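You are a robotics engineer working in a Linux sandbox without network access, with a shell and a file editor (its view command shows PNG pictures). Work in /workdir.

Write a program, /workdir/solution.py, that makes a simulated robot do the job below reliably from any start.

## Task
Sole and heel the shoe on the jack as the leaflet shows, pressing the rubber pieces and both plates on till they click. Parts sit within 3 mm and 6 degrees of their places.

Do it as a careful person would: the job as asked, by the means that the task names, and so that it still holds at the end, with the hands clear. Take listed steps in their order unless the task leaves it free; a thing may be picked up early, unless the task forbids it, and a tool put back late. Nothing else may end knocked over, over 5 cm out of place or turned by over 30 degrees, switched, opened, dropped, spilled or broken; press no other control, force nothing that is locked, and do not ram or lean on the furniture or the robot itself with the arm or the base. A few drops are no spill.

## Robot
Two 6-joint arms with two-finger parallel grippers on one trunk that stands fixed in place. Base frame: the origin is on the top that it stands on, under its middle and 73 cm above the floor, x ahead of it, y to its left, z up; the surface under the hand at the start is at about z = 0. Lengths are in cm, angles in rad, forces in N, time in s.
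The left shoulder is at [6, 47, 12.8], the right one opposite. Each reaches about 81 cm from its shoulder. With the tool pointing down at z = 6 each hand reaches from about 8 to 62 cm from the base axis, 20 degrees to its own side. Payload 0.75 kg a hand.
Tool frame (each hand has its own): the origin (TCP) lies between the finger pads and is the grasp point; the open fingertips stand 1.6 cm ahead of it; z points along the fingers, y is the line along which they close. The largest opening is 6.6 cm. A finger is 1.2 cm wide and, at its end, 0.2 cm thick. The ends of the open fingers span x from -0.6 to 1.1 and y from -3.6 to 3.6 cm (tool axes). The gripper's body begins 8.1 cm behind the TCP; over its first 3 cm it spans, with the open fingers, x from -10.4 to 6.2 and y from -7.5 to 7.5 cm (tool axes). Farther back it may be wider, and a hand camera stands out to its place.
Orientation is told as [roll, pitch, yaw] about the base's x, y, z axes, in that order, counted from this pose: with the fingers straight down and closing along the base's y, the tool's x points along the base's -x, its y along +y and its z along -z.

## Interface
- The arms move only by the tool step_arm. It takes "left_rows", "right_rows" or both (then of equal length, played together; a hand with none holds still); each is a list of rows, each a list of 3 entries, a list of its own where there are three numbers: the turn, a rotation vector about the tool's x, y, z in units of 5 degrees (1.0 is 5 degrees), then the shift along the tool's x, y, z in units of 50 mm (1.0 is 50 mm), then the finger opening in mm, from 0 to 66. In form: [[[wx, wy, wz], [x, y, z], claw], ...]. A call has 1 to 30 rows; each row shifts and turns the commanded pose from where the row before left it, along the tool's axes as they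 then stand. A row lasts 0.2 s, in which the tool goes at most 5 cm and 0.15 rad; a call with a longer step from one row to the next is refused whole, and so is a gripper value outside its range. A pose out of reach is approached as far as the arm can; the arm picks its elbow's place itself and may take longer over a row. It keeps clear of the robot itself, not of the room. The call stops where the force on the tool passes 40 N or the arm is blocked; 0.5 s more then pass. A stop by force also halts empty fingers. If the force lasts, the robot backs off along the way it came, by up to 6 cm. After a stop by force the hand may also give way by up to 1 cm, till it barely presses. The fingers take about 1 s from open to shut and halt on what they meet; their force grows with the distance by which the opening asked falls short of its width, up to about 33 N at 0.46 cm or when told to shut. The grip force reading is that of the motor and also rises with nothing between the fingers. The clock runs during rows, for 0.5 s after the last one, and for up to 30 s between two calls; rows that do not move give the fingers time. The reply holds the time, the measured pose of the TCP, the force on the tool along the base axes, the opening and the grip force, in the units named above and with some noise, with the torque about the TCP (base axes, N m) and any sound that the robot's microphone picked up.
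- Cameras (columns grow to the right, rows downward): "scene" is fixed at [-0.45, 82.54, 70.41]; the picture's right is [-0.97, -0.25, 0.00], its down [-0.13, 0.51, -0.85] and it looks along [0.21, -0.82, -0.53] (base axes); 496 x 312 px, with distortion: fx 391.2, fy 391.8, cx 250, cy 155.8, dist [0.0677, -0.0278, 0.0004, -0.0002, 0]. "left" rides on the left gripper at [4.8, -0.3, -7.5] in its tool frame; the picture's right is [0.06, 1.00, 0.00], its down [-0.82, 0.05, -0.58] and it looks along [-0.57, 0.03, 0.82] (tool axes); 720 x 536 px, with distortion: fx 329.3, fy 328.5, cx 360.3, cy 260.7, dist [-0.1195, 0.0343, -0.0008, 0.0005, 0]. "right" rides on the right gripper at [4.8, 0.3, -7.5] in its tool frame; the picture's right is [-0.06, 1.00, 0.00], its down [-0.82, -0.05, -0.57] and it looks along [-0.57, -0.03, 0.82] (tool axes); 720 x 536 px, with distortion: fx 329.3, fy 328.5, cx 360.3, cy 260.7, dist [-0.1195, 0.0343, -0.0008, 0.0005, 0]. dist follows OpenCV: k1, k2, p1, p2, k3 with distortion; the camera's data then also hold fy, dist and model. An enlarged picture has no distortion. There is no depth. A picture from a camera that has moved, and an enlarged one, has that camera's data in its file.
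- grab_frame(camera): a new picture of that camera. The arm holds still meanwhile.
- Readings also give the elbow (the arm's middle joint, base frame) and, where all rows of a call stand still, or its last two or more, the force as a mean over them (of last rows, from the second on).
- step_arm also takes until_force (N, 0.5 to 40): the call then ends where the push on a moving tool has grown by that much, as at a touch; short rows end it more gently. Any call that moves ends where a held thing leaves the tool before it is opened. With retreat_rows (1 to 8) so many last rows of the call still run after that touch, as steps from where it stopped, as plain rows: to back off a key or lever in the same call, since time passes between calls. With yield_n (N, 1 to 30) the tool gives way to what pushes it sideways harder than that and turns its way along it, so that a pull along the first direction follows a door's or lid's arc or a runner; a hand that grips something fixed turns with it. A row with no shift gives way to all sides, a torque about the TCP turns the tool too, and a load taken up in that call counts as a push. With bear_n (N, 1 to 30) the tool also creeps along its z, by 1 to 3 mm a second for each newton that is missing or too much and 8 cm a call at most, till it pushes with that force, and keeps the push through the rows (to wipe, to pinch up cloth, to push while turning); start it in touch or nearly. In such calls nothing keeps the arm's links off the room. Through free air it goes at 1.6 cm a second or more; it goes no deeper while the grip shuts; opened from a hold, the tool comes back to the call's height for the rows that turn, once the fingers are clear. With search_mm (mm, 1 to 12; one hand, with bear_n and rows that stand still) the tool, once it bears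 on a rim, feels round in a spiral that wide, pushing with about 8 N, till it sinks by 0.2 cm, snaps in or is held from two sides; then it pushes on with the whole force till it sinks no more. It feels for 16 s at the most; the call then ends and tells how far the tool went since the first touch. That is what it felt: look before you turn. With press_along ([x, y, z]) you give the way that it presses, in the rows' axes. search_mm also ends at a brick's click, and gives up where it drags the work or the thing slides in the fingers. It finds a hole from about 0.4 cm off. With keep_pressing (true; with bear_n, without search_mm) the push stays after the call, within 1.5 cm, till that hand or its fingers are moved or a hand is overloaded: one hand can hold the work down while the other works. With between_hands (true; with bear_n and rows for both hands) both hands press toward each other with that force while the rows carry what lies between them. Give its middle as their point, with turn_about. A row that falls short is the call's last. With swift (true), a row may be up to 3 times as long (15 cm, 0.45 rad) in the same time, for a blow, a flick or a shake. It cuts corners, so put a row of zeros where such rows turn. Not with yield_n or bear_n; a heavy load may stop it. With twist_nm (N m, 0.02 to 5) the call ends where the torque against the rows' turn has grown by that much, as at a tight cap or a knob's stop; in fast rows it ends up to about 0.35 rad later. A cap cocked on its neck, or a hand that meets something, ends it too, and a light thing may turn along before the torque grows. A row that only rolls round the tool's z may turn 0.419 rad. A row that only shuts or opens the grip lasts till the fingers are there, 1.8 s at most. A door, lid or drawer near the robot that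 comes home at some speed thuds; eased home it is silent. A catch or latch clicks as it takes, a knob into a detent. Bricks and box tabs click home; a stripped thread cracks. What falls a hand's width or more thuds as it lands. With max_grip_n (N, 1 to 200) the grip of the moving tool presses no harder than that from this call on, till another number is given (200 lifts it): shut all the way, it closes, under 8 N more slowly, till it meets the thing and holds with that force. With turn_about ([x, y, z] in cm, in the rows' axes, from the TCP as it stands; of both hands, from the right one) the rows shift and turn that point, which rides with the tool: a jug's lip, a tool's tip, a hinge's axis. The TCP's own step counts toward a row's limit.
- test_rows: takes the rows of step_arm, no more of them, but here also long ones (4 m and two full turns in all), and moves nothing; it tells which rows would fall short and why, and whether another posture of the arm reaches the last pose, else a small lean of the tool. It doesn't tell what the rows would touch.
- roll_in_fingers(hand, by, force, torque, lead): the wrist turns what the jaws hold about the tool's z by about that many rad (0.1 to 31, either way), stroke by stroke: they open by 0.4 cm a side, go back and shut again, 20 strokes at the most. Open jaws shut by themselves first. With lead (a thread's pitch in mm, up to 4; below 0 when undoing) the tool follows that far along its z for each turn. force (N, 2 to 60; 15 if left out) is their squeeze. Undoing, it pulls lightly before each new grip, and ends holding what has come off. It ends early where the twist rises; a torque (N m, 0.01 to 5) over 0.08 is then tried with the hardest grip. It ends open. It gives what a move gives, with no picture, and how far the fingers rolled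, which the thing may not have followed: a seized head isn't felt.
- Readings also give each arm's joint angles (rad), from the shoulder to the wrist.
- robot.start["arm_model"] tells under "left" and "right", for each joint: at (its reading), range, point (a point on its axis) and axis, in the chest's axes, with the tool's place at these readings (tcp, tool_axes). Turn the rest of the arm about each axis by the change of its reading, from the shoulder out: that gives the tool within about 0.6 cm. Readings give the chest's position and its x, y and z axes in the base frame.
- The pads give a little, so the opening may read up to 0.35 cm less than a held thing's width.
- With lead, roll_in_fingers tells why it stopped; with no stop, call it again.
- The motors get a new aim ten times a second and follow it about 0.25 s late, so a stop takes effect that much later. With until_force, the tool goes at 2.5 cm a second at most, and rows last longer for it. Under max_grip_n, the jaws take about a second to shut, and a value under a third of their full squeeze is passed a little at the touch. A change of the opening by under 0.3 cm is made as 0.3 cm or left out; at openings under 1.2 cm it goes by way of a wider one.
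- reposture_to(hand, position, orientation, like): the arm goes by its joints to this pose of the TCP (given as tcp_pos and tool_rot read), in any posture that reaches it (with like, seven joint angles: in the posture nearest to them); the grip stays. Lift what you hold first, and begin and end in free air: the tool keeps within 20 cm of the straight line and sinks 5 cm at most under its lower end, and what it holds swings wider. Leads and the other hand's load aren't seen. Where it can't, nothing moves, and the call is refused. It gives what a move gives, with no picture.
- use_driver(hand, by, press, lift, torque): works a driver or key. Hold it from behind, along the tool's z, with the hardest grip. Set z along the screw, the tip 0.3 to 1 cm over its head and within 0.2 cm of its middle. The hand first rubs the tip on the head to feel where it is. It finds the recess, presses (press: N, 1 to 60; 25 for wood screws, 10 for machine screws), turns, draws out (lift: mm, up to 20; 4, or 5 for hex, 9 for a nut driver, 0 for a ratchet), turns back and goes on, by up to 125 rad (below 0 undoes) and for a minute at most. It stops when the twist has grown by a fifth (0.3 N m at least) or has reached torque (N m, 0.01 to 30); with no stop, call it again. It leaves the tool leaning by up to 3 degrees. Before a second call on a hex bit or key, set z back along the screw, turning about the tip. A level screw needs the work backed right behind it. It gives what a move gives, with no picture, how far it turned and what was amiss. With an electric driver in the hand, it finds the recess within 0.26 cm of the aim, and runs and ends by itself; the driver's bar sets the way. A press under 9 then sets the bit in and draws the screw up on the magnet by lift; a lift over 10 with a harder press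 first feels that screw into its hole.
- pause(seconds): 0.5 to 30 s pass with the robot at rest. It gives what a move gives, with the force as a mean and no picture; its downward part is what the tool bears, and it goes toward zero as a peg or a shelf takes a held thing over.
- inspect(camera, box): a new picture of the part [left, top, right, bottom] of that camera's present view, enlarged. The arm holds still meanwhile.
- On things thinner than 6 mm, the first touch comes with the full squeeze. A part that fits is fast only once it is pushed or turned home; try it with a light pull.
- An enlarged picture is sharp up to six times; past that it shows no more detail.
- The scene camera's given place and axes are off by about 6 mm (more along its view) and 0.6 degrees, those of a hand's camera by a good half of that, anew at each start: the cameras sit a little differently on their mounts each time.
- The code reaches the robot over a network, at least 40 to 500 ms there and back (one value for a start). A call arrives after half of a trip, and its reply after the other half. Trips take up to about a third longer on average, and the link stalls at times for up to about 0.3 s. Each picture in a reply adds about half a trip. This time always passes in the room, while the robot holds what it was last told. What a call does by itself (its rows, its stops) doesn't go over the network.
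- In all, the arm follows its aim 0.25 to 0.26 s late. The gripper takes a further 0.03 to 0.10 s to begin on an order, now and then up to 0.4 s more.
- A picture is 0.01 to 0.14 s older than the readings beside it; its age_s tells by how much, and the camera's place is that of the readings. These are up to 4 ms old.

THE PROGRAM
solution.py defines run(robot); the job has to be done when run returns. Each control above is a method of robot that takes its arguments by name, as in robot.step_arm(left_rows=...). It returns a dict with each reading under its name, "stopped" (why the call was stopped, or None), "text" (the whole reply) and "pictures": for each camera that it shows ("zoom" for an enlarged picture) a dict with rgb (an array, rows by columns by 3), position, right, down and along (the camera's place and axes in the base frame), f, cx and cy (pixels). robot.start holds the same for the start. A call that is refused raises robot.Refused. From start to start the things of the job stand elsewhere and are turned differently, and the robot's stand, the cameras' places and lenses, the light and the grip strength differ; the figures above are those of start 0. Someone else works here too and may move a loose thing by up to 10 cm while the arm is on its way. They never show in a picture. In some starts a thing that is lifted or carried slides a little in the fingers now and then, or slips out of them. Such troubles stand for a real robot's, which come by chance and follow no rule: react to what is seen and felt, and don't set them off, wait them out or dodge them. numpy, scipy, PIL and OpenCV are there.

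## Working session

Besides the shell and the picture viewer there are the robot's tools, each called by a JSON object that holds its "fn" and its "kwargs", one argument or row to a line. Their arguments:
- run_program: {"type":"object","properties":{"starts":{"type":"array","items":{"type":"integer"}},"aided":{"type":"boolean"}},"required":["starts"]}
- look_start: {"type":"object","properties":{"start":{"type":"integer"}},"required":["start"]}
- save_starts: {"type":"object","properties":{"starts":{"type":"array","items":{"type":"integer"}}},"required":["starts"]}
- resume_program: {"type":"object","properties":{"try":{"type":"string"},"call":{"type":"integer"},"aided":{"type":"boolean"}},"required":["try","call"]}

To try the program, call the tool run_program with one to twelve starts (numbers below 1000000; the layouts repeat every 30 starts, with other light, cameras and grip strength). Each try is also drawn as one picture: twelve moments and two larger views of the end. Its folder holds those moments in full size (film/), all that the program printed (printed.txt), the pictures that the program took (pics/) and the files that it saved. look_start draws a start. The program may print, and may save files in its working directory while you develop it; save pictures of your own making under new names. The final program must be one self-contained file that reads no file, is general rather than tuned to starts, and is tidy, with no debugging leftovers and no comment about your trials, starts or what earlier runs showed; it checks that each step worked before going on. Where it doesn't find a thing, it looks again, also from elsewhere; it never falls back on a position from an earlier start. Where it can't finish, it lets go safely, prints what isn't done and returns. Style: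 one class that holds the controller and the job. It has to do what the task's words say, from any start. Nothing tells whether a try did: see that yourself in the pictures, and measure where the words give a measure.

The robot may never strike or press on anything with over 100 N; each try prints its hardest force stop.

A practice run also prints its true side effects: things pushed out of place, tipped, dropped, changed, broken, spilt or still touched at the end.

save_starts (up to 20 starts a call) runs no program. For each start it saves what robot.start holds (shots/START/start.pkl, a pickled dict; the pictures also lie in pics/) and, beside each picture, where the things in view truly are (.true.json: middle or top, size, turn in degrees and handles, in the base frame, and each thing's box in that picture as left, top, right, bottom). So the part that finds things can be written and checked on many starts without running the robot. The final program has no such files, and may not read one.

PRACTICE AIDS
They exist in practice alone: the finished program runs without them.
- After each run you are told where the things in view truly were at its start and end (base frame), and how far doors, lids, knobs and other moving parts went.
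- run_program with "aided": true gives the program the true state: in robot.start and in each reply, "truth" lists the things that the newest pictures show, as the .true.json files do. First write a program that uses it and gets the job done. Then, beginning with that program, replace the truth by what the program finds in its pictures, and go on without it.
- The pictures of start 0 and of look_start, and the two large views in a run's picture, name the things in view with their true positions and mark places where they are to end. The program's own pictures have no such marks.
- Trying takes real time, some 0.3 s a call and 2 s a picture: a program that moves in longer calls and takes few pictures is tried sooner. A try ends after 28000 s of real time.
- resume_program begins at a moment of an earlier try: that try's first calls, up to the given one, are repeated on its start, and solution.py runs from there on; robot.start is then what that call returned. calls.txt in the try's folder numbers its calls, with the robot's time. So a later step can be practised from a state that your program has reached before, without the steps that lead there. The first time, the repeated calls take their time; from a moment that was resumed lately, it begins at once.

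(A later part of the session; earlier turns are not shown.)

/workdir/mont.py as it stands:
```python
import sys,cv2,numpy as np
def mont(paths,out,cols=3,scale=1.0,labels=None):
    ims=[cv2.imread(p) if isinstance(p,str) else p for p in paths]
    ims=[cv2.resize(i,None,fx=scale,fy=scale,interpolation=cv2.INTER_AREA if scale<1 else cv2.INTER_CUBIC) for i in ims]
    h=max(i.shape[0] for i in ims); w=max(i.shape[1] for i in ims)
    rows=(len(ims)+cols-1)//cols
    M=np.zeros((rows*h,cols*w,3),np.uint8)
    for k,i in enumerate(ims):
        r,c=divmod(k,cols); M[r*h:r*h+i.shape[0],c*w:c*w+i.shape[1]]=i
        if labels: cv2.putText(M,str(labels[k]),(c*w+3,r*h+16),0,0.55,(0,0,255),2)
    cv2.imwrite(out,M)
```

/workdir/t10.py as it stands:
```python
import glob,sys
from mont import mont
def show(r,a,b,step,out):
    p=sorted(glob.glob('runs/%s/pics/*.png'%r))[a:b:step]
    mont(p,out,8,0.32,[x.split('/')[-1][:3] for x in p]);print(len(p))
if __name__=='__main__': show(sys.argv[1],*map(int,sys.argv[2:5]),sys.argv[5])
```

{"fn": "run_program", "kwargs": {
  "starts": [192,193,194,195,196,197,198,199,200,201,202,203]
}}

```text
start 192: the program ran to its end; ended at 1152 s after 660 calls; force stops 0; side effects: none; picture: runs/049_start192/film.png
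truly, at the start (base frame, cm): steel shank middle [19.3, 18.4, 0.3], turned -2.0 degrees; cork filler middle [35.7, 33.9, 2.0], turned -87.0 degrees; leather outsole middle [34.1, 50.6, 1.1], turned -2.0 degrees; brown heel lift middle [22.8, -18.2, 2.1], turned -98.0 degrees; tan heel lift middle [32.1, -19.5, 2.1], turned -98.0 degrees; brown heel lift middle [30.7, -28.6, 2.1], turned -98.0 degrees; tan heel lift middle [21.4, -27.3, 2.1], turned -98.0 degrees; rubber heel piece middle [20.1, -36.4, 2.1], turned -98.0 degrees; brass heel plate middle [29.8, -35.1, 1.8], turned -98.0 degrees; steel toe plate middle [29.0, -40.8, 2.0], turned -98.0 degrees; rubber grip pad middle [36.3, 24.7, 1.8], turned -87.0 degrees; lasted shoe middle [27.5, 4.0, 10.3], turned -90.0 degrees; heel parts board middle [26.1, -28.1, 0.9], turned -98.0 degrees; sole parts board middle [29.6, 35.0, 1.8], turned -87.0 degrees; leaflet middle [60.6, -22.6, 13.3], turned -88.0 degrees
truly, at the end (base frame, cm): steel shank middle [27.9, 5.9, 13.9], turned -90.0 degrees; cork filler middle [27.4, -1.8, 14.8], turned -91.0 degrees; leather outsole middle [27.5, 4.0, 14.4], turned -91.0 degrees; brown heel lift middle [27.5, 13.0, 14.0], turned -91.0 degrees; tan heel lift middle [27.6, 13.0, 15.5], turned -91.0 degrees; brown heel lift middle [27.6, 13.0, 15.0], turned -91.0 degrees; tan heel lift middle [27.5, 13.0, 14.5], turned -91.0 degrees; rubber heel piece middle [27.5, 13.0, 16.1], turned -91.0 degrees; brass heel plate middle [27.6, 15.0, 16.3], turned -92.0 degrees; steel toe plate middle [27.0, -7.0, 15.7], turned -91.0 degrees; rubber grip pad middle [27.4, -1.6, 15.5], turned -91.0 degrees; sole parts board middle [29.6, 35.2, 1.8], turned -87.0 degrees; heel parts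 board middle [26.0, -28.1, 0.9], turned -98.0 degrees
All parts are on the shoe, and the rubber pieces and plates have clicked.

start 193: the program ran to its end; ended at 1111 s after 616 calls; force stops 0; side effects: none; picture: runs/049_start193/film.png
truly, at the start (base frame, cm): steel shank middle [34.3, 19.3, 0.3], turned -174.0 degrees; cork filler middle [32.8, 39.6, 2.0], turned -101.0 degrees; leather outsole middle [40.9, 43.4, 0.6], turned -98.0 degrees; brown heel lift middle [10.2, -16.4, 2.1], turned -75.0 degrees; tan heel lift middle [19.3, -13.9, 2.1], turned -75.0 degrees; brown heel lift middle [21.7, -22.8, 2.1], turned -75.0 degrees; tan heel lift middle [12.7, -25.3, 2.1], turned -75.0 degrees; rubber heel piece middle [15.1, -34.1, 2.1], turned -75.0 degrees; brass heel plate middle [23.5, -29.1, 1.8], turned -75.0 degrees; steel toe plate middle [25.1, -34.6, 2.0], turned -75.0 degrees; rubber grip pad middle [31.1, 30.6, 1.8], turned -101.0 degrees; lasted shoe middle [22.5, 9.0, 10.3], turned -90.0 degrees; sole parts board middle [27.2, 42.2, 1.8], turned -101.0 degrees; leaflet middle [48.3, -21.5, 13.3], turned -105.0 degrees; heel parts board middle [17.3, -24.2, 0.9], turned -75.0 degrees
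truly, at the end (base frame, cm): steel shank middle [22.7, 10.9, 13.9], turned -90.0 degrees; cork filler middle [22.4, 3.1, 14.8], turned -90.0 degrees; leather outsole middle [22.4, 9.1, 14.4], turned -91.0 degrees; brown heel lift middle [22.5, 18.0, 15.0], turned -92.0 degrees; tan heel lift middle [22.5, 18.0, 14.5], turned -89.0 degrees; brown heel lift middle [22.5, 18.0, 14.0], turned -91.0 degrees; tan heel lift middle [22.5, 17.9, 15.5], turned -92.0 degrees; rubber heel piece middle [22.5, 18.0, 16.1], turned -90.0 degrees; brass heel plate middle [22.5, 20.0, 16.3], turned -91.0 degrees; steel toe plate middle [22.0, -2.0, 15.7], turned -90.0 degrees; rubber grip pad middle [22.3, 3.4, 15.5], turned -91.0 degrees; sole parts board middle [27.1, 42.2, 1.8], turned -101.0 degrees; leaflet middle [48.3, -21.5, 13.3], turned -105.0 degrees; heel parts board middle [17.2, -24.2, 0.9], turned -75.0 degrees; lasted shoe middle [22.4, 9.0, 10.3], turned -90.0 degrees
Setback: the tan heel lift is not where it was.
All parts are on the shoe, and the rubber pieces and plates have clicked.

start 194: the program ran to its end; ended at 1659 s after 952 calls; force stops 6, the hardest at 44 N; side effects: none; picture: runs/049_start194/film.png
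truly, at the start (base frame, cm): steel shank middle [46.5, 28.9, 0.3], turned -98.0 degrees; cork filler middle [32.4, 24.2, 2.0], turned -79.0 degrees; leather outsole middle [14.5, 24.3, 2.3], turned -42.0 degrees; brown heel lift middle [18.9, -31.4, 2.1], turned -84.0 degrees; tan heel lift middle [28.2, -30.4, 2.1], turned -84.0 degrees; brown heel lift middle [29.2, -39.5, 2.1], turned -84.0 degrees; tan heel lift middle [19.9, -40.5, 2.1], turned -84.0 degrees; rubber heel piece middle [20.9, -49.7, 2.1], turned -84.0 degrees; brass heel plate middle [30.0, -46.0, 1.8], turned -84.0 degrees; steel toe plate middle [30.7, -51.7, 2.0], turned -84.0 degrees; rubber grip pad middle [34.1, 15.1, 1.8], turned -79.0 degrees; lasted shoe middle [27.5, -6.0, 10.3], turned -90.0 degrees; leaflet middle [54.8, -30.5, 13.3], turned -81.0 degrees; heel parts board middle [24.6, -40.2, 0.9], turned -84.0 degrees; sole parts board middle [26.3, 24.5, 1.8], turned -79.0 degrees
truly, at the end (base frame, cm): steel shank middle [27.8, -4.1, 13.9], turned -90.0 degrees; cork filler middle [27.4, -11.8, 14.8], turned -90.0 degrees; leather outsole middle [27.5, -6.0, 14.4], turned -90.0 degrees; brown heel lift middle [27.5, 2.9, 15.0], turned -89.0 degrees; tan heel lift middle [27.5, 2.9, 15.5], turned -89.0 degrees; brown heel lift middle [27.5, 2.9, 14.0], turned -89.0 degrees; tan heel lift middle [27.5, 2.9, 14.5], turned -89.0 degrees; rubber heel piece middle [27.5, 2.9, 16.1], turned -90.0 degrees; brass heel plate middle [27.5, 4.9, 16.3], turned -90.0 degrees; steel toe plate middle [28.1, -16.5, 16.1], turned -90.0 degrees; rubber grip pad middle [27.5, -11.7, 15.5], turned -90.0 degrees; heel parts board middle [24.6, -40.2, 0.9], turned -84.0 degrees; leaflet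 middle [54.8, -30.5, 13.3], turned -81.0 degrees; sole parts board middle [26.2, 24.5, 1.8], turned -79.0 degrees
Setback: there is no hold on the tan heel lift.
Setback: the steel toe plate is not in its seat.
Setback: the steel toe plate does not sit.
Setback: the fingers missed the steel toe plate.
Setback: there is no hold on the steel toe plate.
Setback: there is no hold on the steel toe plate.
Setback: there is no hold on the steel toe plate.
Setback: the fingers missed the steel toe plate.
Setback: the fingers missed the steel toe plate.
Setback: the fingers missed the steel toe plate.
Setback: the fingers missed the steel toe plate.
Setback: the fingers missed the steel toe plate.
Setback: the fingers missed the steel toe plate.
Setback: the fingers missed the steel toe plate.
Setback: the fingers missed the steel toe plate.
Setback: the fingers missed the steel toe plate.
Setback: the fingers missed the steel toe plate.
Setback: the fingers missed the steel toe plate.
Setback: the fingers missed the steel toe plate.
Setback: the fingers missed the steel toe plate.
Setback: the fingers missed the steel toe plate.
Setback: the fingers missed the steel toe plate.
Setback: the fingers missed the steel toe plate.
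Setback: the fingers missed the steel toe plate.
Setback: the fingers missed the steel toe plate.
Stopped because the fingers missed the steel toe plate. Not fitted: steel toe plate.

start 195: the program ran to its end; ended at 1296 s after 647 calls; force stops 1, the hardest at 40 N; side effects: none; picture: runs/049_start195/film.png
truly, at the start (base frame, cm): steel shank middle [36.0, 50.4, 0.7], turned -159.0 degrees; cork filler middle [32.0, 37.5, 2.0], turned -90.0 degrees; leather outsole middle [22.4, 27.9, 2.3], turned 31.0 degrees; brown heel lift middle [20.1, -14.9, 2.1], turned -86.0 degrees; tan heel lift middle [29.4, -14.2, 2.1], turned -86.0 degrees; brown heel lift middle [30.2, -23.4, 2.1], turned -86.0 degrees; tan heel lift middle [20.8, -24.1, 2.1], turned -86.0 degrees; rubber heel piece middle [21.5, -33.3, 2.1], turned -86.0 degrees; brass heel plate middle [30.7, -29.9, 1.8], turned -86.0 degrees; steel toe plate middle [31.2, -35.7, 2.0], turned -86.0 degrees; rubber grip pad middle [32.0, 28.3, 1.8], turned -90.0 degrees; lasted shoe middle [22.5, 9.0, 10.3], turned -90.0 degrees; leaflet middle [51.7, -11.9, 13.3], turned -77.0 degrees; sole parts board middle [26.0, 39.0, 1.8], turned -90.0 degrees; heel parts board middle [25.5, -23.9, 0.9], turned -86.0 degrees
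truly, at the end (base frame, cm): steel shank middle [22.9, 10.9, 13.9], turned -90.0 degrees; cork filler middle [22.5, 3.2, 14.8], turned -90.0 degrees; leather outsole middle [22.5, 9.0, 14.4], turned -90.0 degrees; brown heel lift middle [22.5, 18.0, 15.0], turned -90.0 degrees; tan heel lift middle [22.5, 18.0, 15.5], turned -89.0 degrees; brown heel lift middle [22.6, 18.0, 14.0], turned -91.0 degrees; tan heel lift middle [22.6, 18.0, 14.5], turned -90.0 degrees; rubber heel piece middle [22.5, 18.0, 16.1], turned -90.0 degrees; brass heel plate middle [22.5, 20.0, 16.3], turned -89.0 degrees; steel toe plate middle [22.2, -2.0, 15.7], turned -90.0 degrees; rubber grip pad middle [22.4, 3.4, 15.5], turned -91.0 degrees; sole parts board middle [25.9, 39.0, 1.8], turned -90.0 degrees; heel parts board middle [25.5, -23.9, 0.9], turned -86.0 degrees; lasted shoe middle [22.5, 9.0, 10.3], turned -90.0 degrees
Setback: the left hand met something.
Setback: the fingers came down on the tan heel lift.
All parts are on the shoe, and the rubber pieces and plates have clicked.

start 196: the program ran to its end; ended at 1234 s after 566 calls; force stops 0; side effects: none; picture: runs/049_start196/film.png
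truly, at the start (base frame, cm): steel shank middle [37.6, 55.7, 0.3], turned -22.0 degrees; cork filler middle [32.0, 37.5, 2.0], turned -90.0 degrees; leather outsole middle [36.3, 26.0, 1.5], turned 158.0 degrees; brown heel lift middle [14.2, -13.9, 2.1], turned -96.0 degrees; tan heel lift middle [23.6, -14.8, 2.1], turned -96.0 degrees; brown heel lift middle [22.6, -24.0, 2.1], turned -96.0 degrees; tan heel lift middle [13.3, -23.1, 2.1], turned -96.0 degrees; rubber heel piece middle [12.4, -32.2, 2.1], turned -96.0 degrees; brass heel plate middle [22.0, -30.5, 1.8], turned -96.0 degrees; steel toe plate middle [21.5, -36.3, 2.0], turned -96.0 degrees; lasted shoe middle [22.5, 9.0, 10.3], turned -90.0 degrees; sole parts board middle [26.0, 39.0, 1.8], turned -90.0 degrees; heel parts board middle [17.9, -23.7, 0.9], turned -96.0 degrees
truly, at the end (base frame, cm): steel shank middle [22.9, 10.9, 13.9], turned -91.0 degrees; cork filler middle [22.4, 3.1, 14.8], turned -90.0 degrees; leather outsole middle [22.5, 9.0, 14.4], turned -90.0 degrees; rubber heel piece middle [12.4, -32.2, 2.1], turned -96.0 degrees; brass heel plate middle [22.0, -30.5, 1.8], turned -96.0 degrees; steel toe plate middle [21.5, -36.3, 2.0], turned -96.0 degrees; rubber grip pad middle [32.0, 28.3, 1.8], turned -90.0 degrees; sole parts board middle [26.0, 39.0, 1.8], turned -90.0 degrees; heel parts board middle [17.9, -23.7, 0.9], turned -96.0 degrees; lasted shoe middle [22.4, 9.0, 10.3], turned -90.0 degrees
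Setback: the rubber heel piece was not found.
Setback: the rubber heel piece is not where it was.
Setback: the rubber heel piece is not where it was.
Setback: the rubber heel piece is not where it was.
Setback: the rubber heel piece is not where it was.
Setback: the rubber heel piece was not found.
Setback: the rubber heel piece is not where it was.
Setback: the rubber heel piece is not where it was.
Setback: the rubber heel piece has moved.
Setback: the rubber heel piece is not where it was.
Setback: the rubber heel piece is not where it was.
Setback: the rubber heel piece is not where it was.
Setback: the rubber heel piece is not where it was.
Setback: the rubber heel piece is not where it was.
Setback: the rubber heel piece is not where it was.
Setback: the rubber heel piece is not where it was.
Setback: the rubber heel piece is not where it was.
Setback: the rubber heel piece was not found.
Stopped because the rubber heel piece was not found. Not fitted: rubber heel piece, brass heel plate, rubber grip pad, steel toe plate.

start 197: the program ran to its end; ended at 904 s after 561 calls; force stops 0; side effects: none; picture: runs/049_start197/film.png
truly, at the start (base frame, cm): steel shank middle [13.8, 12.4, 0.3], turned -75.0 degrees; cork filler middle [40.1, 25.5, 2.0], turned -81.0 degrees; leather outsole middle [44.8, 40.1, 0.6], turned 97.0 degrees; brown heel lift middle [22.7, -26.1, 2.1], turned -88.0 degrees; tan heel lift middle [32.1, -25.8, 2.1], turned -88.0 degrees; brown heel lift middle [32.3, -35.0, 2.1], turned -88.0 degrees; tan heel lift middle [22.9, -35.3, 2.1], turned -88.0 degrees; rubber heel piece middle [23.2, -44.5, 2.1], turned -88.0 degrees; brass heel plate middle [32.5, -41.6, 1.8], turned -88.0 degrees; steel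 toe plate middle [32.8, -47.3, 2.0], turned -88.0 degrees; rubber grip pad middle [41.5, 16.4, 1.8], turned -81.0 degrees; lasted shoe middle [22.5, -6.0, 10.3], turned -90.0 degrees; leaflet middle [50.0, -25.8, 13.3], turned -95.0 degrees; heel parts board middle [27.6, -35.3, 0.9], turned -88.0 degrees; sole parts board middle [33.9, 26.1, 1.8], turned -81.0 degrees
truly, at the end (base frame, cm): cork filler middle [22.5, -11.9, 14.8], turned -90.0 degrees; leather outsole middle [22.5, -6.0, 14.4], turned -90.0 degrees; rubber heel piece middle [22.5, 2.9, 16.1], turned -90.0 degrees; steel toe plate middle [22.1, -17.0, 15.7], turned -90.0 degrees; rubber grip pad middle [22.4, -11.6, 15.5], turned -91.0 degrees; heel parts board middle [27.6, -35.3, 0.9], turned -88.0 degrees; leaflet middle [50.0, -25.8, 13.3], turned -95.0 degrees; sole parts board middle [33.9, 26.1, 1.8], turned -81.0 degrees
All parts are on the shoe, and the rubber pieces and plates have clicked.

start 198: the program ran to its end; ended at 1071 s after 633 calls; force stops 0; side effects: none; picture: runs/049_start198/film.png
truly, at the start (base frame, cm): steel shank middle [39.0, 46.1, 0.3], turned 11.0 degrees; cork filler middle [37.0, 27.5, 2.0], turned -91.0 degrees; leather outsole middle [43.1, 16.8, 1.5], turned 131.0 degrees; brown heel lift middle [26.1, -25.4, 2.1], turned -101.0 degrees; tan heel lift middle [35.4, -27.2, 2.1], turned -101.0 degrees; brown heel lift middle [33.6, -36.3, 2.1], turned -101.0 degrees; tan heel lift middle [24.4, -34.5, 2.1], turned -101.0 degrees; rubber heel piece middle [22.7, -43.5, 2.1], turned -101.0 degrees; brass heel plate middle [32.4, -42.7, 1.8], turned -101.0 degrees; steel toe plate middle [31.4, -48.4, 2.0], turned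 -101.0 degrees; rubber grip pad middle [37.0, 18.3, 1.8], turned -90.0 degrees; lasted shoe middle [27.5, -1.0, 10.3], turned -90.0 degrees; sole parts board middle [31.0, 29.0, 1.8], turned -90.0 degrees; heel parts board middle [29.0, -35.6, 0.9], turned -101.0 degrees; leaflet middle [62.1, -23.1, 13.3], turned -93.0 degrees
truly, at the end (base frame, cm): steel shank middle [27.8, 0.9, 13.9], turned 89.0 degrees; cork filler middle [27.3, -6.8, 14.8], turned -91.0 degrees; leather outsole middle [27.4, -1.0, 14.4], turned -91.0 degrees; brown heel lift middle [27.5, 8.0, 14.0], turned -91.0 degrees; tan heel lift middle [27.6, 8.0, 15.5], turned -93.0 degrees; brown heel lift middle [27.6, 8.0, 15.0], turned -93.0 degrees; tan heel lift middle [27.5, 8.0, 14.5], turned -93.0 degrees; rubber heel piece middle [27.5, 8.0, 16.1], turned -92.0 degrees; brass heel plate middle [27.6, 10.0, 16.3], turned -92.0 degrees; steel toe plate middle [27.0, -12.0, 15.7], turned -91.0 degrees; rubber grip pad middle [27.3, -6.6, 15.5], turned -91.0 degrees; heel parts board middle [28.9, -35.6, 0.9], turned -101.0 degrees; sole parts board middle [31.0, 29.0, 1.8], turned -90.0 degrees
All parts are on the shoe, and the rubber pieces and plates have clicked.

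start 199: the program ran to its end; ended at 1141 s after 571 calls; force stops 0; side effects: none; picture: runs/049_start199/film.png
truly, at the start (base frame, cm): steel shank middle [33.6, 41.1, 0.3], turned -173.0 degrees; cork filler middle [40.2, 20.8, 2.0], turned -94.0 degrees; leather outsole middle [26.8, 22.4, 2.5], turned -123.0 degrees; brown heel lift middle [21.7, -26.6, 2.1], turned -91.0 degrees; tan heel lift middle [31.1, -26.7, 2.1], turned -91.0 degrees; brown heel lift middle [31.0, -35.9, 2.1], turned -91.0 degrees; tan heel lift middle [21.6, -35.8, 2.1], turned -91.0 degrees; rubber heel piece middle [21.5, -45.0, 2.1], turned -91.0 degrees; brass heel plate middle [30.9, -42.5, 1.8], turned -91.0 degrees; steel toe plate middle [30.9, -48.2, 2.0], turned -91.0 degrees; rubber grip pad middle [39.5, 11.6, 1.8], turned -94.0 degrees; lasted shoe middle [27.5, -6.0, 10.3], turned -90.0 degrees; sole parts board middle [34.3, 22.7, 1.8], turned -94.0 degrees; leaflet middle [53.7, -32.5, 13.3], turned -105.0 degrees; heel parts board middle [26.3, -36.0, 0.9], turned -91.0 degrees
truly, at the end (base frame, cm): steel shank middle [27.9, -4.1, 13.9], turned -90.0 degrees; cork filler middle [27.4, -11.8, 14.8], turned -90.0 degrees; leather outsole middle [27.4, -6.0, 14.4], turned -90.0 degrees; brown heel lift middle [27.5, 2.9, 15.0], turned -90.0 degrees; brown heel lift middle [27.5, 2.9, 14.0], turned -90.0 degrees; rubber heel piece middle [27.5, 2.9, 16.1], turned -90.0 degrees; brass heel plate middle [27.5, 4.9, 16.3], turned -90.0 degrees; steel toe plate middle [27.1, -17.0, 15.7], turned -90.0 degrees; rubber grip pad middle [27.3, -11.6, 15.5], turned -90.0 degrees; heel parts board middle [26.3, -36.0, 0.9], turned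 -91.0 degrees; leaflet middle [53.7, -32.5, 13.3], turned -105.0 degrees; sole parts board middle [34.3, 22.7, 1.8], turned -94.0 degrees
All parts are on the shoe, and the rubber pieces and plates have clicked.

start 200: the program ran to its end; ended at 1827 s after 807 calls; force stops 0; side effects: none; picture: runs/049_start200/film.png
truly, at the start (base frame, cm): steel shank middle [26.0, 35.6, 1.1], turned -104.0 degrees; cork filler middle [37.0, 32.5, 2.0], turned -90.0 degrees; leather outsole middle [45.2, 22.0, 1.4], turned -150.0 degrees; brown heel lift middle [19.9, -23.2, 2.1], turned -67.0 degrees; tan heel lift middle [28.5, -19.6, 2.1], turned -67.0 degrees; brown heel lift middle [32.1, -28.1, 2.1], turned -67.0 degrees; tan heel lift middle [23.4, -31.7, 2.1], turned -67.0 degrees; rubber heel piece middle [27.0, -40.2, 2.1], turned -67.0 degrees; brass heel plate middle [34.6, -34.1, 1.8], turned -67.0 degrees; steel toe plate middle [36.9, -39.4, 2.0], turned -67.0 degrees; rubber grip pad middle [37.0, 23.2, 2.2], turned -90.0 degrees; lasted shoe middle [27.5, 4.0, 10.3], turned -90.0 degrees; heel parts board middle [27.8, -30.0, 0.9], turned -67.0 degrees; sole parts board middle [31.0, 34.0, 1.8], turned -90.0 degrees; leaflet middle [59.2, -15.4, 13.3], turned -83.0 degrees
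truly, at the end (base frame, cm): steel shank middle [27.8, 5.9, 13.9], turned -90.0 degrees; cork filler middle [27.4, -1.8, 14.8], turned -90.0 degrees; leather outsole middle [27.5, 4.0, 14.4], turned -90.0 degrees; brown heel lift middle [27.5, 12.9, 14.0], turned -90.0 degrees; tan heel lift middle [27.6, 12.9, 14.5], turned -90.0 degrees; brown heel lift middle [27.6, 12.9, 15.0], turned -90.0 degrees; tan heel lift middle [27.5, 12.9, 15.5], turned -91.0 degrees; rubber heel piece middle [27.5, 13.0, 16.1], turned -90.0 degrees; brass heel plate middle [27.5, 15.0, 16.3], turned -90.0 degrees; steel toe plate middle [27.1, -7.0, 15.7], turned -90.0 degrees; rubber grip pad middle [27.4, -1.6, 15.5], turned -90.0 degrees; sole parts board middle [31.1, 33.9, 1.8], turned -90.0 degrees; heel parts board middle [27.8, -30.0, 0.9], turned -67.0 degrees
Setback: the brass heel plate has slipped out.
Setback: the rubber grip pad has slipped out.
Setback: the rubber grip pad has moved.
Setback: the rubber grip pad is not where it was.
Setback: the rubber grip pad has moved.
Setback: the rubber grip pad is not where it was.
Setback: the rubber grip pad has moved.
Setback: the rubber grip pad is not where it was.
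Setback: the rubber grip pad has slipped out.
Setback: the rubber grip pad has moved.
Setback: the rubber grip pad is not where it was.
All parts are on the shoe, and the rubber pieces and plates have clicked.

start 201: the program ran to its end; ended at 1617 s after 980 calls; force stops 7, the hardest at 43 N; side effects: none; picture: runs/049_start201/film.png
truly, at the start (base frame, cm): steel shank middle [44.0, 16.9, 0.3], turned -121.0 degrees; cork filler middle [31.1, 21.5, 2.0], turned -95.0 degrees; leather outsole middle [24.0, 34.3, 1.8], turned 174.0 degrees; brown heel lift middle [25.0, -29.9, 2.1], turned -84.0 degrees; tan heel lift middle [34.4, -28.9, 2.1], turned -84.0 degrees; brown heel lift middle [35.4, -38.1, 2.1], turned -84.0 degrees; tan heel lift middle [26.0, -39.1, 2.1], turned -84.0 degrees; rubber heel piece middle [27.0, -48.2, 2.1], turned -84.0 degrees; brass heel plate middle [36.1, -44.6, 1.8], turned -84.0 degrees; steel toe plate middle [36.8, -50.3, 2.0], turned -84.0 degrees; rubber grip pad middle [30.2, 12.3, 1.8], turned -95.0 degrees; lasted shoe middle [27.5, -6.0, 10.3], turned -90.0 degrees; sole parts board middle [25.2, 23.5, 1.8], turned -95.0 degrees; heel parts board middle [30.7, -38.8, 0.9], turned -84.0 degrees; leaflet middle [53.7, -37.5, 13.3], turned -87.0 degrees
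truly, at the end (base frame, cm): steel shank middle [27.8, -4.2, 13.9], turned -89.0 degrees; cork filler middle [27.5, -11.9, 14.8], turned -89.0 degrees; leather outsole middle [27.5, -6.0, 14.4], turned -90.0 degrees; brown heel lift middle [27.5, 2.9, 14.0], turned -90.0 degrees; tan heel lift middle [27.4, 2.9, 15.5], turned -90.0 degrees; brown heel lift middle [27.5, 2.9, 15.0], turned -90.0 degrees; tan heel lift middle [27.5, 2.9, 14.5], turned -90.0 degrees; rubber heel piece middle [27.5, 2.9, 16.1], turned -90.0 degrees; brass heel plate middle [27.5, 4.9, 16.3], turned -90.0 degrees; steel toe plate middle [27.2, -17.0, 15.7], turned -90.0 degrees; rubber grip pad middle [27.5, -11.7, 15.5], turned -90.0 degrees; heel parts board middle [30.7, -38.6, 0.9], turned -83.0 degrees; leaflet middle [53.7, -37.5, 13.3], turned -87.0 degrees; sole parts board middle [25.5, 23.5, 1.8], turned -96.0 degrees
Setback: the leather outsole has slipped out.
Setback: the leather outsole has moved.
Setback: the left hand met something.
Setback: the steel toe plate has slipped out.
Setback: the steel toe plate did not go onto its pins.
Setback: the steel toe plate did not go onto its pins.
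Setback: the steel toe plate did not go onto its pins.
Setback: the steel toe plate is not in its seat.
Setback: the steel toe plate is not in its seat.
All parts are on the shoe, and the rubber pieces and plates have clicked.

start 202: the program ran to its end; ended at 1903 s after 461 calls; force stops 0; side effects: none; picture: runs/049_start202/film.png
truly, at the start (base frame, cm): steel shank middle [46.1, 24.0, 0.3], turned -157.0 degrees; cork filler middle [31.6, 28.8, 2.0], turned -66.0 degrees; leather outsole middle [14.4, 17.1, 1.0], turned -95.0 degrees; brown heel lift middle [25.4, -28.1, 2.1], turned -93.0 degrees; tan heel lift middle [34.7, -28.6, 2.1], turned -93.0 degrees; brown heel lift middle [34.3, -37.8, 2.1], turned -93.0 degrees; tan heel lift middle [24.9, -37.3, 2.1], turned -93.0 degrees; rubber heel piece middle [24.5, -46.5, 2.1], turned -93.0 degrees; brass heel plate middle [34.0, -44.3, 1.8], turned -93.0 degrees; steel toe plate middle [33.8, -50.1, 2.0], turned -93.0 degrees; rubber grip pad middle [35.3, 20.3, 1.8], turned -66.0 degrees; lasted shoe middle [27.5, -6.0, 10.3], turned -90.0 degrees; heel parts board middle [29.6, -37.7, 0.9], turned -93.0 degrees; leaflet middle [60.4, -22.1, 13.3], turned -86.0 degrees; sole parts board middle [25.5, 27.7, 1.8], turned -66.0 degrees
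truly, at the end (base frame, cm): steel shank middle [27.8, -4.1, 13.9], turned -90.0 degrees; cork filler middle [31.6, 28.8, 2.0], turned -66.0 degrees; leather outsole middle [14.4, 17.1, 1.0], turned -95.0 degrees; brown heel lift middle [25.4, -28.1, 2.1], turned -93.0 degrees; tan heel lift middle [34.7, -28.6, 2.1], turned -93.0 degrees; brown heel lift middle [34.3, -37.8, 2.1], turned -93.0 degrees; tan heel lift middle [24.9, -37.3, 2.1], turned -93.0 degrees; rubber heel piece middle [24.5, -46.5, 2.1], turned -93.0 degrees; brass heel plate middle [34.0, -44.3, 1.8], turned -93.0 degrees; steel toe plate middle [33.8, -50.1, 2.0], turned -93.0 degrees; rubber grip pad middle [35.3, 20.3, 1.8], turned -66.0 degrees; heel parts board middle [29.6, -37.7, 0.9], turned -93.0 degrees; sole parts board middle [25.5, 27.7, 1.8], turned -66.0 degrees
Setback: the steel shank is not in its seat.
Setback: the steel shank has moved.
Setback: the steel shank has moved.
Setback: the steel shank has moved.
Setback: the steel shank has moved.
Setback: the steel shank has moved.
Setback: the steel shank has moved.
Setback: the steel shank has moved.
Setback: the steel shank is not where it was.
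Setback: the steel shank has moved.
Setback: the steel shank is not where it was.
Setback: the steel shank is not where it was.
Setback: the steel shank has moved.
Setback: the steel shank has moved.
Setback: the steel shank has moved.
Setback: the steel shank has moved.
Setback: the steel shank has moved.
Setback: the steel shank is not where it was.
Setback: the steel shank has moved.
Setback: the steel shank has moved.
Setback: the steel shank has moved.
Setback: the steel shank is not where it was.
Setback: the steel shank has moved.
Setback: the steel shank has moved.
Stopped because the steel shank has moved. Not fitted: steel shank, cork filler, leather outsole, brown heel lift, tan heel lift, brown heel lift, tan heel lift, rubber heel piece, brass heel plate, rubber grip pad, steel toe plate.

start 203: the program ran to its end; ended at 1099 s after 628 calls; force stops 0; side effects: none; picture: runs/049_start203/film.png
truly, at the start (base frame, cm): steel shank middle [46.2, 25.7, 0.3], turned -170.0 degrees; cork filler middle [29.7, 21.8, 2.0], turned -94.0 degrees; leather outsole middle [11.0, 21.6, 2.3], turned -28.0 degrees; brown heel lift middle [17.8, -30.5, 2.1], turned -77.0 degrees; tan heel lift middle [27.0, -28.4, 2.1], turned -77.0 degrees; brown heel lift middle [29.1, -37.4, 2.1], turned -77.0 degrees; tan heel lift middle [19.9, -39.5, 2.1], turned -77.0 degrees; rubber heel piece middle [22.0, -48.5, 2.1], turned -77.0 degrees; brass heel plate middle [30.5, -43.8, 1.8], turned -77.0 degrees; steel toe plate middle [31.9, -49.3, 2.0], turned -77.0 degrees; rubber grip pad middle [29.1, 12.6, 1.8], turned -94.0 degrees; leaflet middle [49.0, -28.9, 13.3], turned -90.0 degrees; lasted shoe middle [27.5, -6.0, 10.3], turned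 -90.0 degrees; heel parts board middle [24.5, -38.6, 0.9], turned -77.0 degrees; sole parts board middle [23.8, 23.7, 1.8], turned -94.0 degrees
truly, at the end (base frame, cm): steel shank middle [27.9, -4.1, 13.9], turned -91.0 degrees; cork filler middle [27.4, -11.8, 14.8], turned -91.0 degrees; leather outsole middle [27.4, -6.0, 14.4], turned -91.0 degrees; brown heel lift middle [27.5, 2.9, 15.0], turned -90.0 degrees; tan heel lift middle [27.5, 2.9, 15.5], turned -90.0 degrees; brown heel lift middle [27.5, 3.0, 14.0], turned -91.0 degrees; tan heel lift middle [27.5, 2.9, 14.5], turned -90.0 degrees; rubber heel piece middle [27.5, 3.0, 16.1], turned -90.0 degrees; brass heel plate middle [27.5, 5.0, 16.3], turned -90.0 degrees; steel toe plate middle [27.0, -17.0, 15.7], turned -90.0 degrees; rubber grip pad middle [27.3, -11.6, 15.5], turned -91.0 degrees; heel parts board middle [24.4, -38.6, 0.9], turned -77.0 degrees; leaflet middle [49.0, -28.9, 13.3], turned -90.0 degrees; sole parts board middle [23.8, 23.7, 1.8], turned -94.0 degrees
Setback: there is no hold on the tan heel lift.
Setback: the steel toe plate did not go onto its pins.
All parts are on the shoe, and the rubber pieces and plates have clicked.
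```

```bash
cd /workdir && for n in 194 196 202; do ls runs/049_start$n/pics/*.png | wc -l; done; python t10.py 049_start202 16 64 1 v/a.png; python t10.py 049_start196 12 200 1 v/b.png; python t10.py 049_start194 -110 -46 1 v/c.png
```

```text
194
166
166
48
154
64
```

View /workdir/v/a.png

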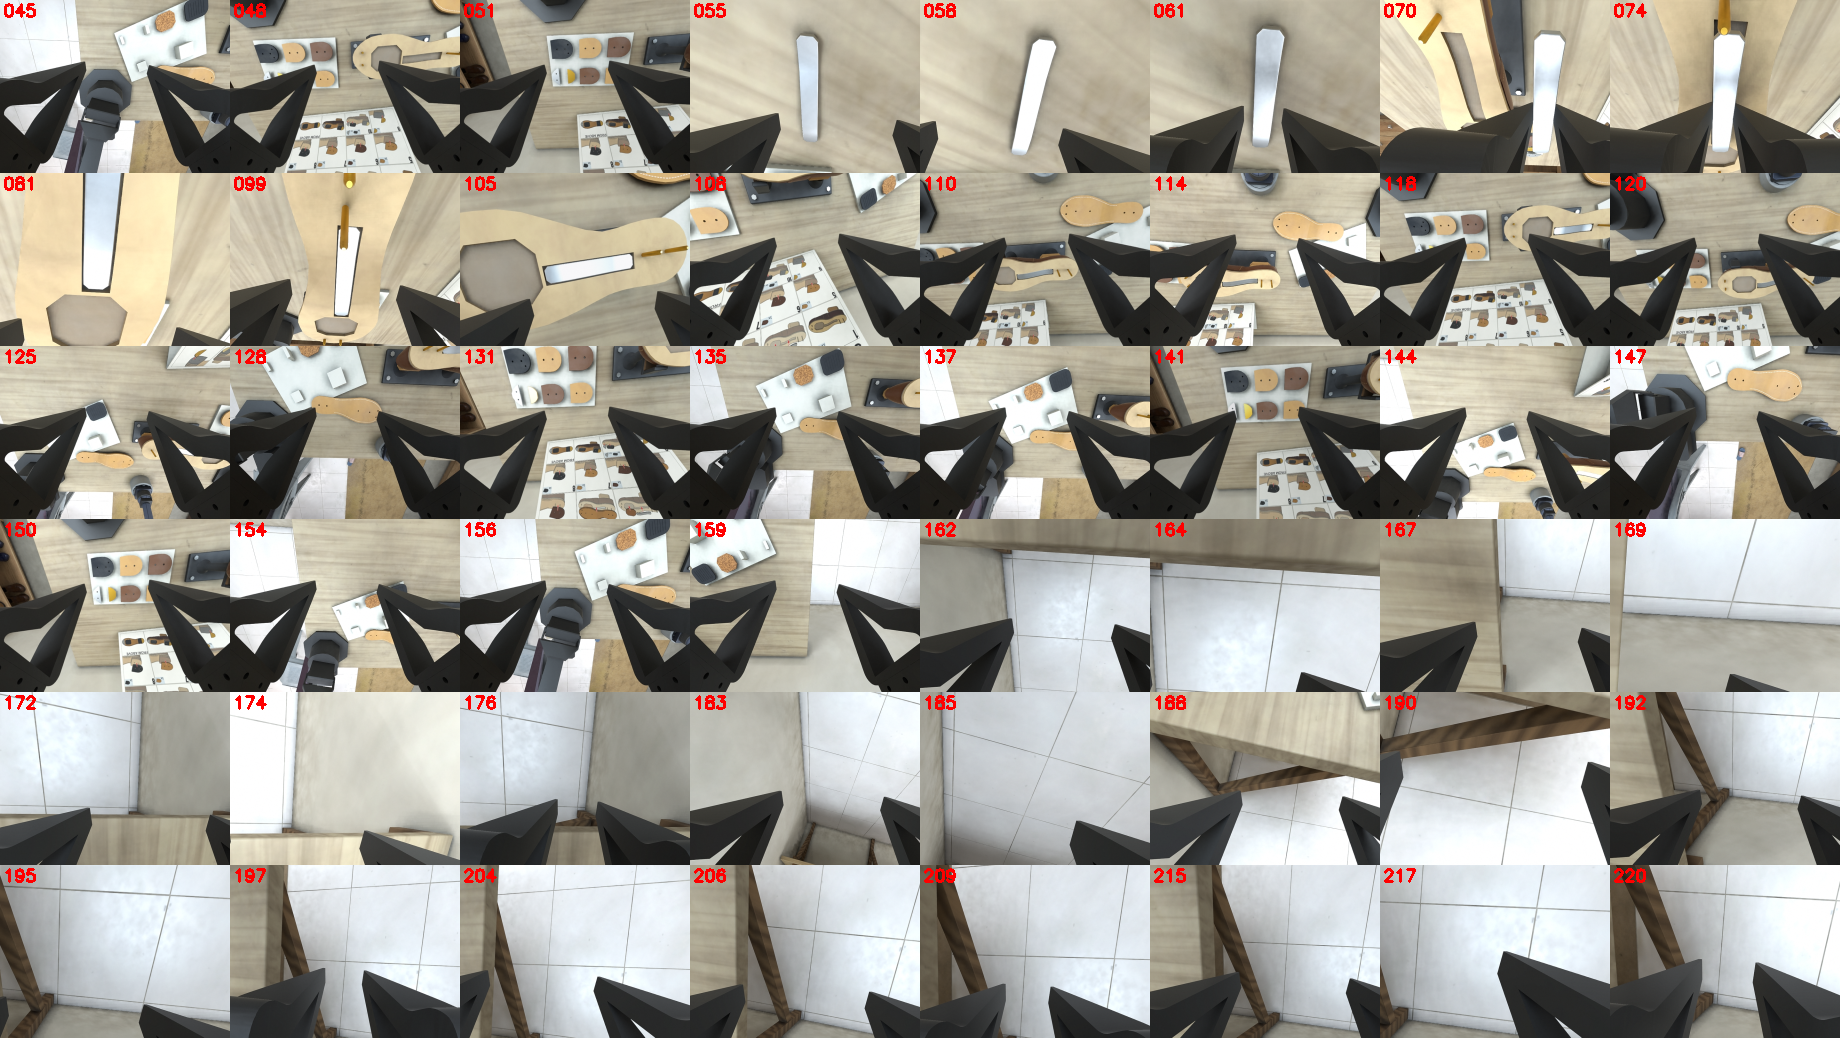

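View /workdir/v/c.png

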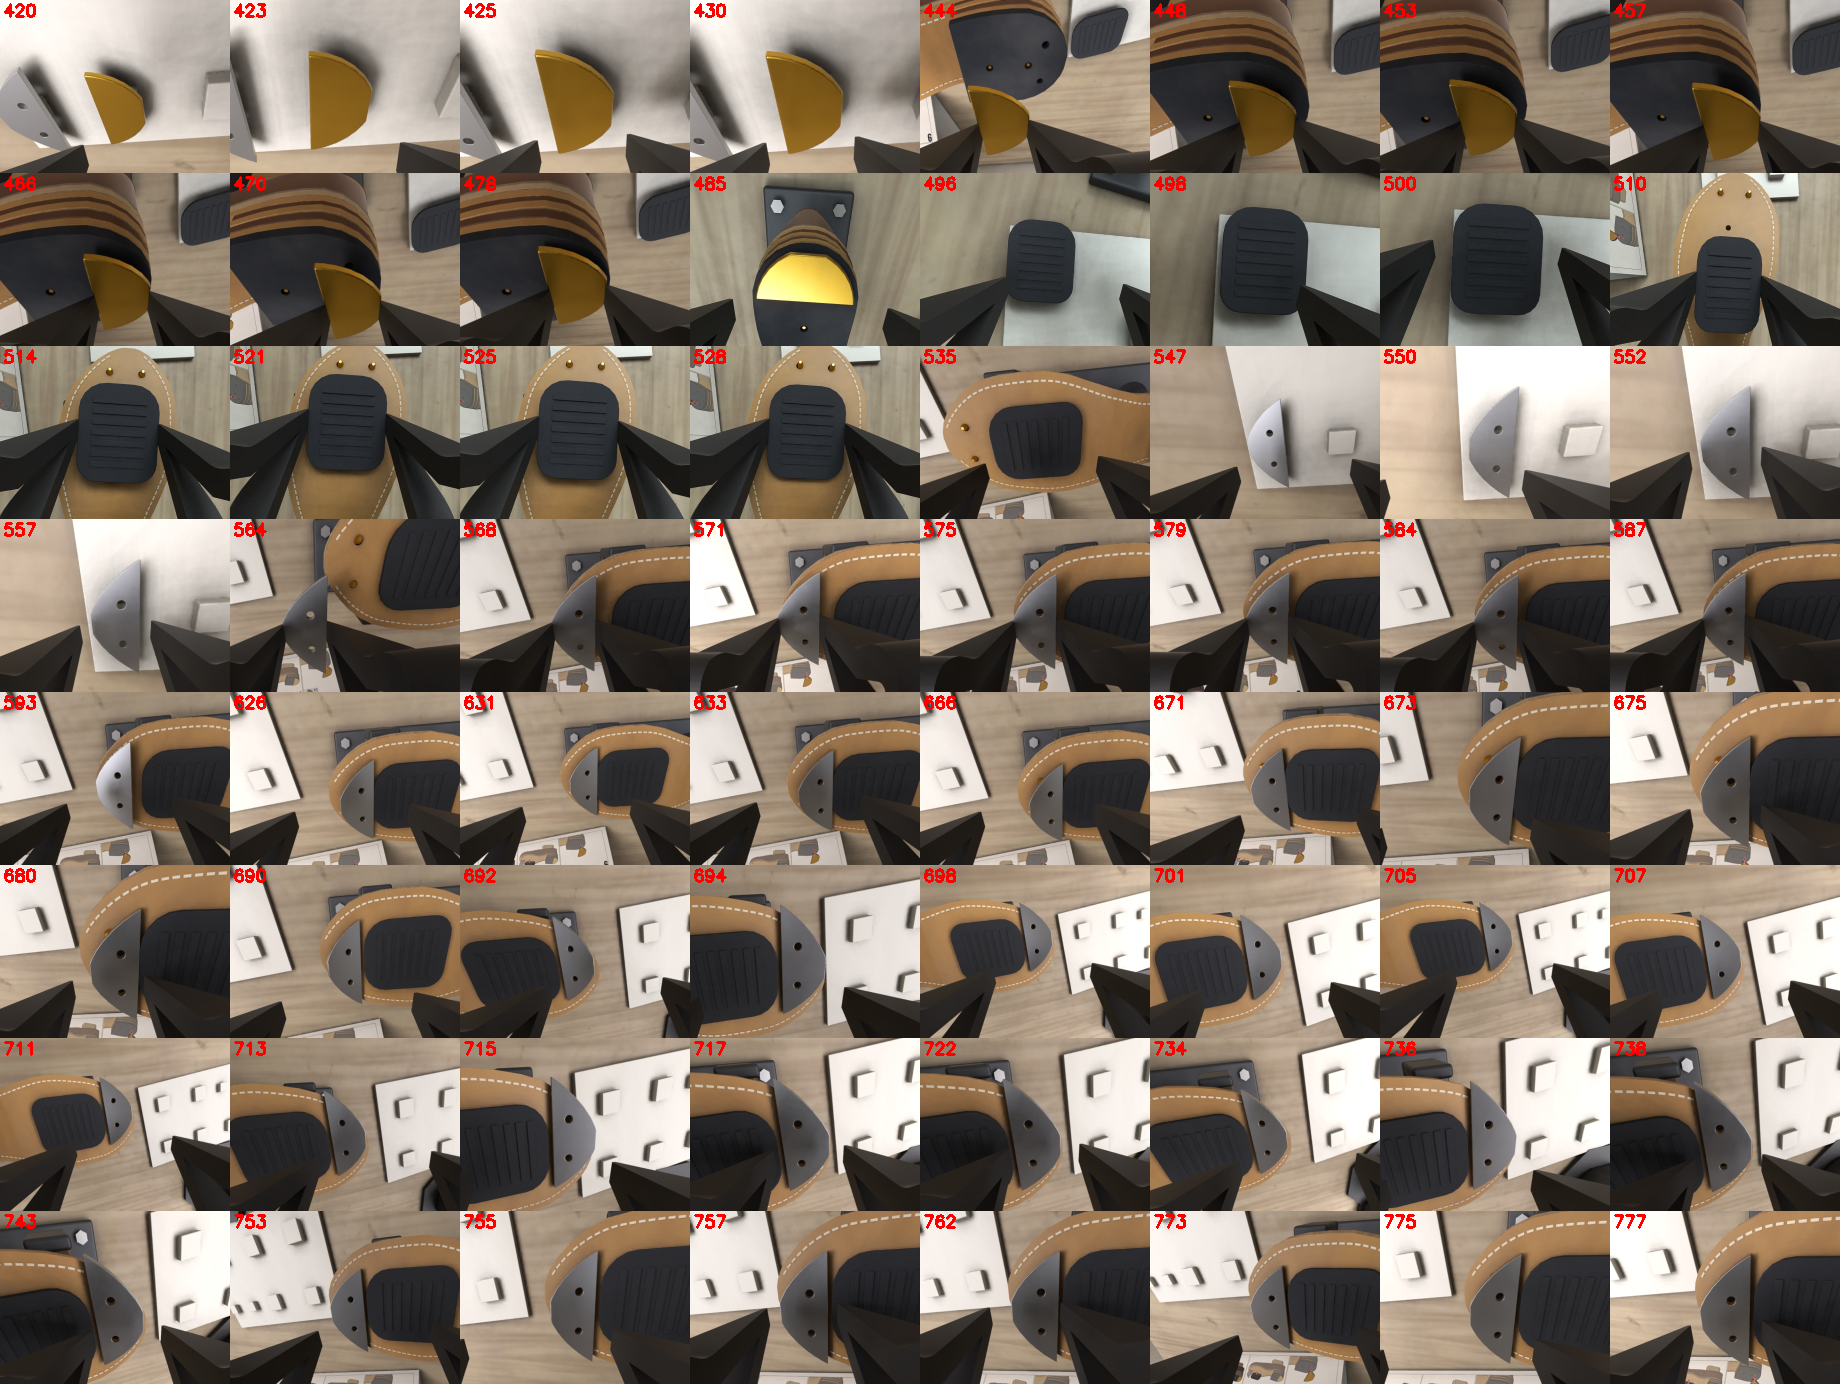

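```bash
cd /workdir && python - <<'E'
from mont import mont
import glob,cv2,numpy as np
p=['runs/049_start194/pics/%s_zoom.png'%n for n in ('571','579','587','593','626','722')]
mont(p,'v/a.png',3,0.85,[x[-12:-9] for x in p])
p=sorted(glob.glob('runs/049_start196/pics/*.png'))
k=[i for i,x in enumerate(p)]
sel=p[14:20]+p[-90:-48]
mont(sel,'v/b.png',8,0.32,[x.split('/')[-1][:3] for x in sel])
im=cv2.imread('runs/049_start202/pics/099_zoom.png');print(im[300:330,355:365].reshape(-1,3).mean(0),im[200:230,150:180].reshape(-1,3).mean(0))
im=cv2.imread('runs/049_start202/pics/105_zoom.png');print(im[290:300,330:400].reshape(-1,3).mean(0),im[290:300,280:300].reshape(-1,3).mean(0))
im=cv2.imread('runs/049_start202/pics/051_zoom.png');print(im[300:330,300:400].reshape(-1,3).mean(0))
E
cat runs/049_start194/pics/593_zoom.json
```

```text
[254.65666667 254.70666667 254.67      ] [169.18888889 190.60333333 200.44555556]
[248.88428571 247.40285714 247.38142857] [223.235 210.75  193.955]
[142.46733333 165.754      174.37766667]
{"position": [22.59, -16.35, 28.07], "right": [0.0719, 0.9974, -0.0079], "down": [0.817, -0.0543, 0.5742], "along": [0.5722, -0.0476, -0.8188], "f": 502.2, "cx": 372.4, "cy": 443.9, "age_s": 0.021}
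```

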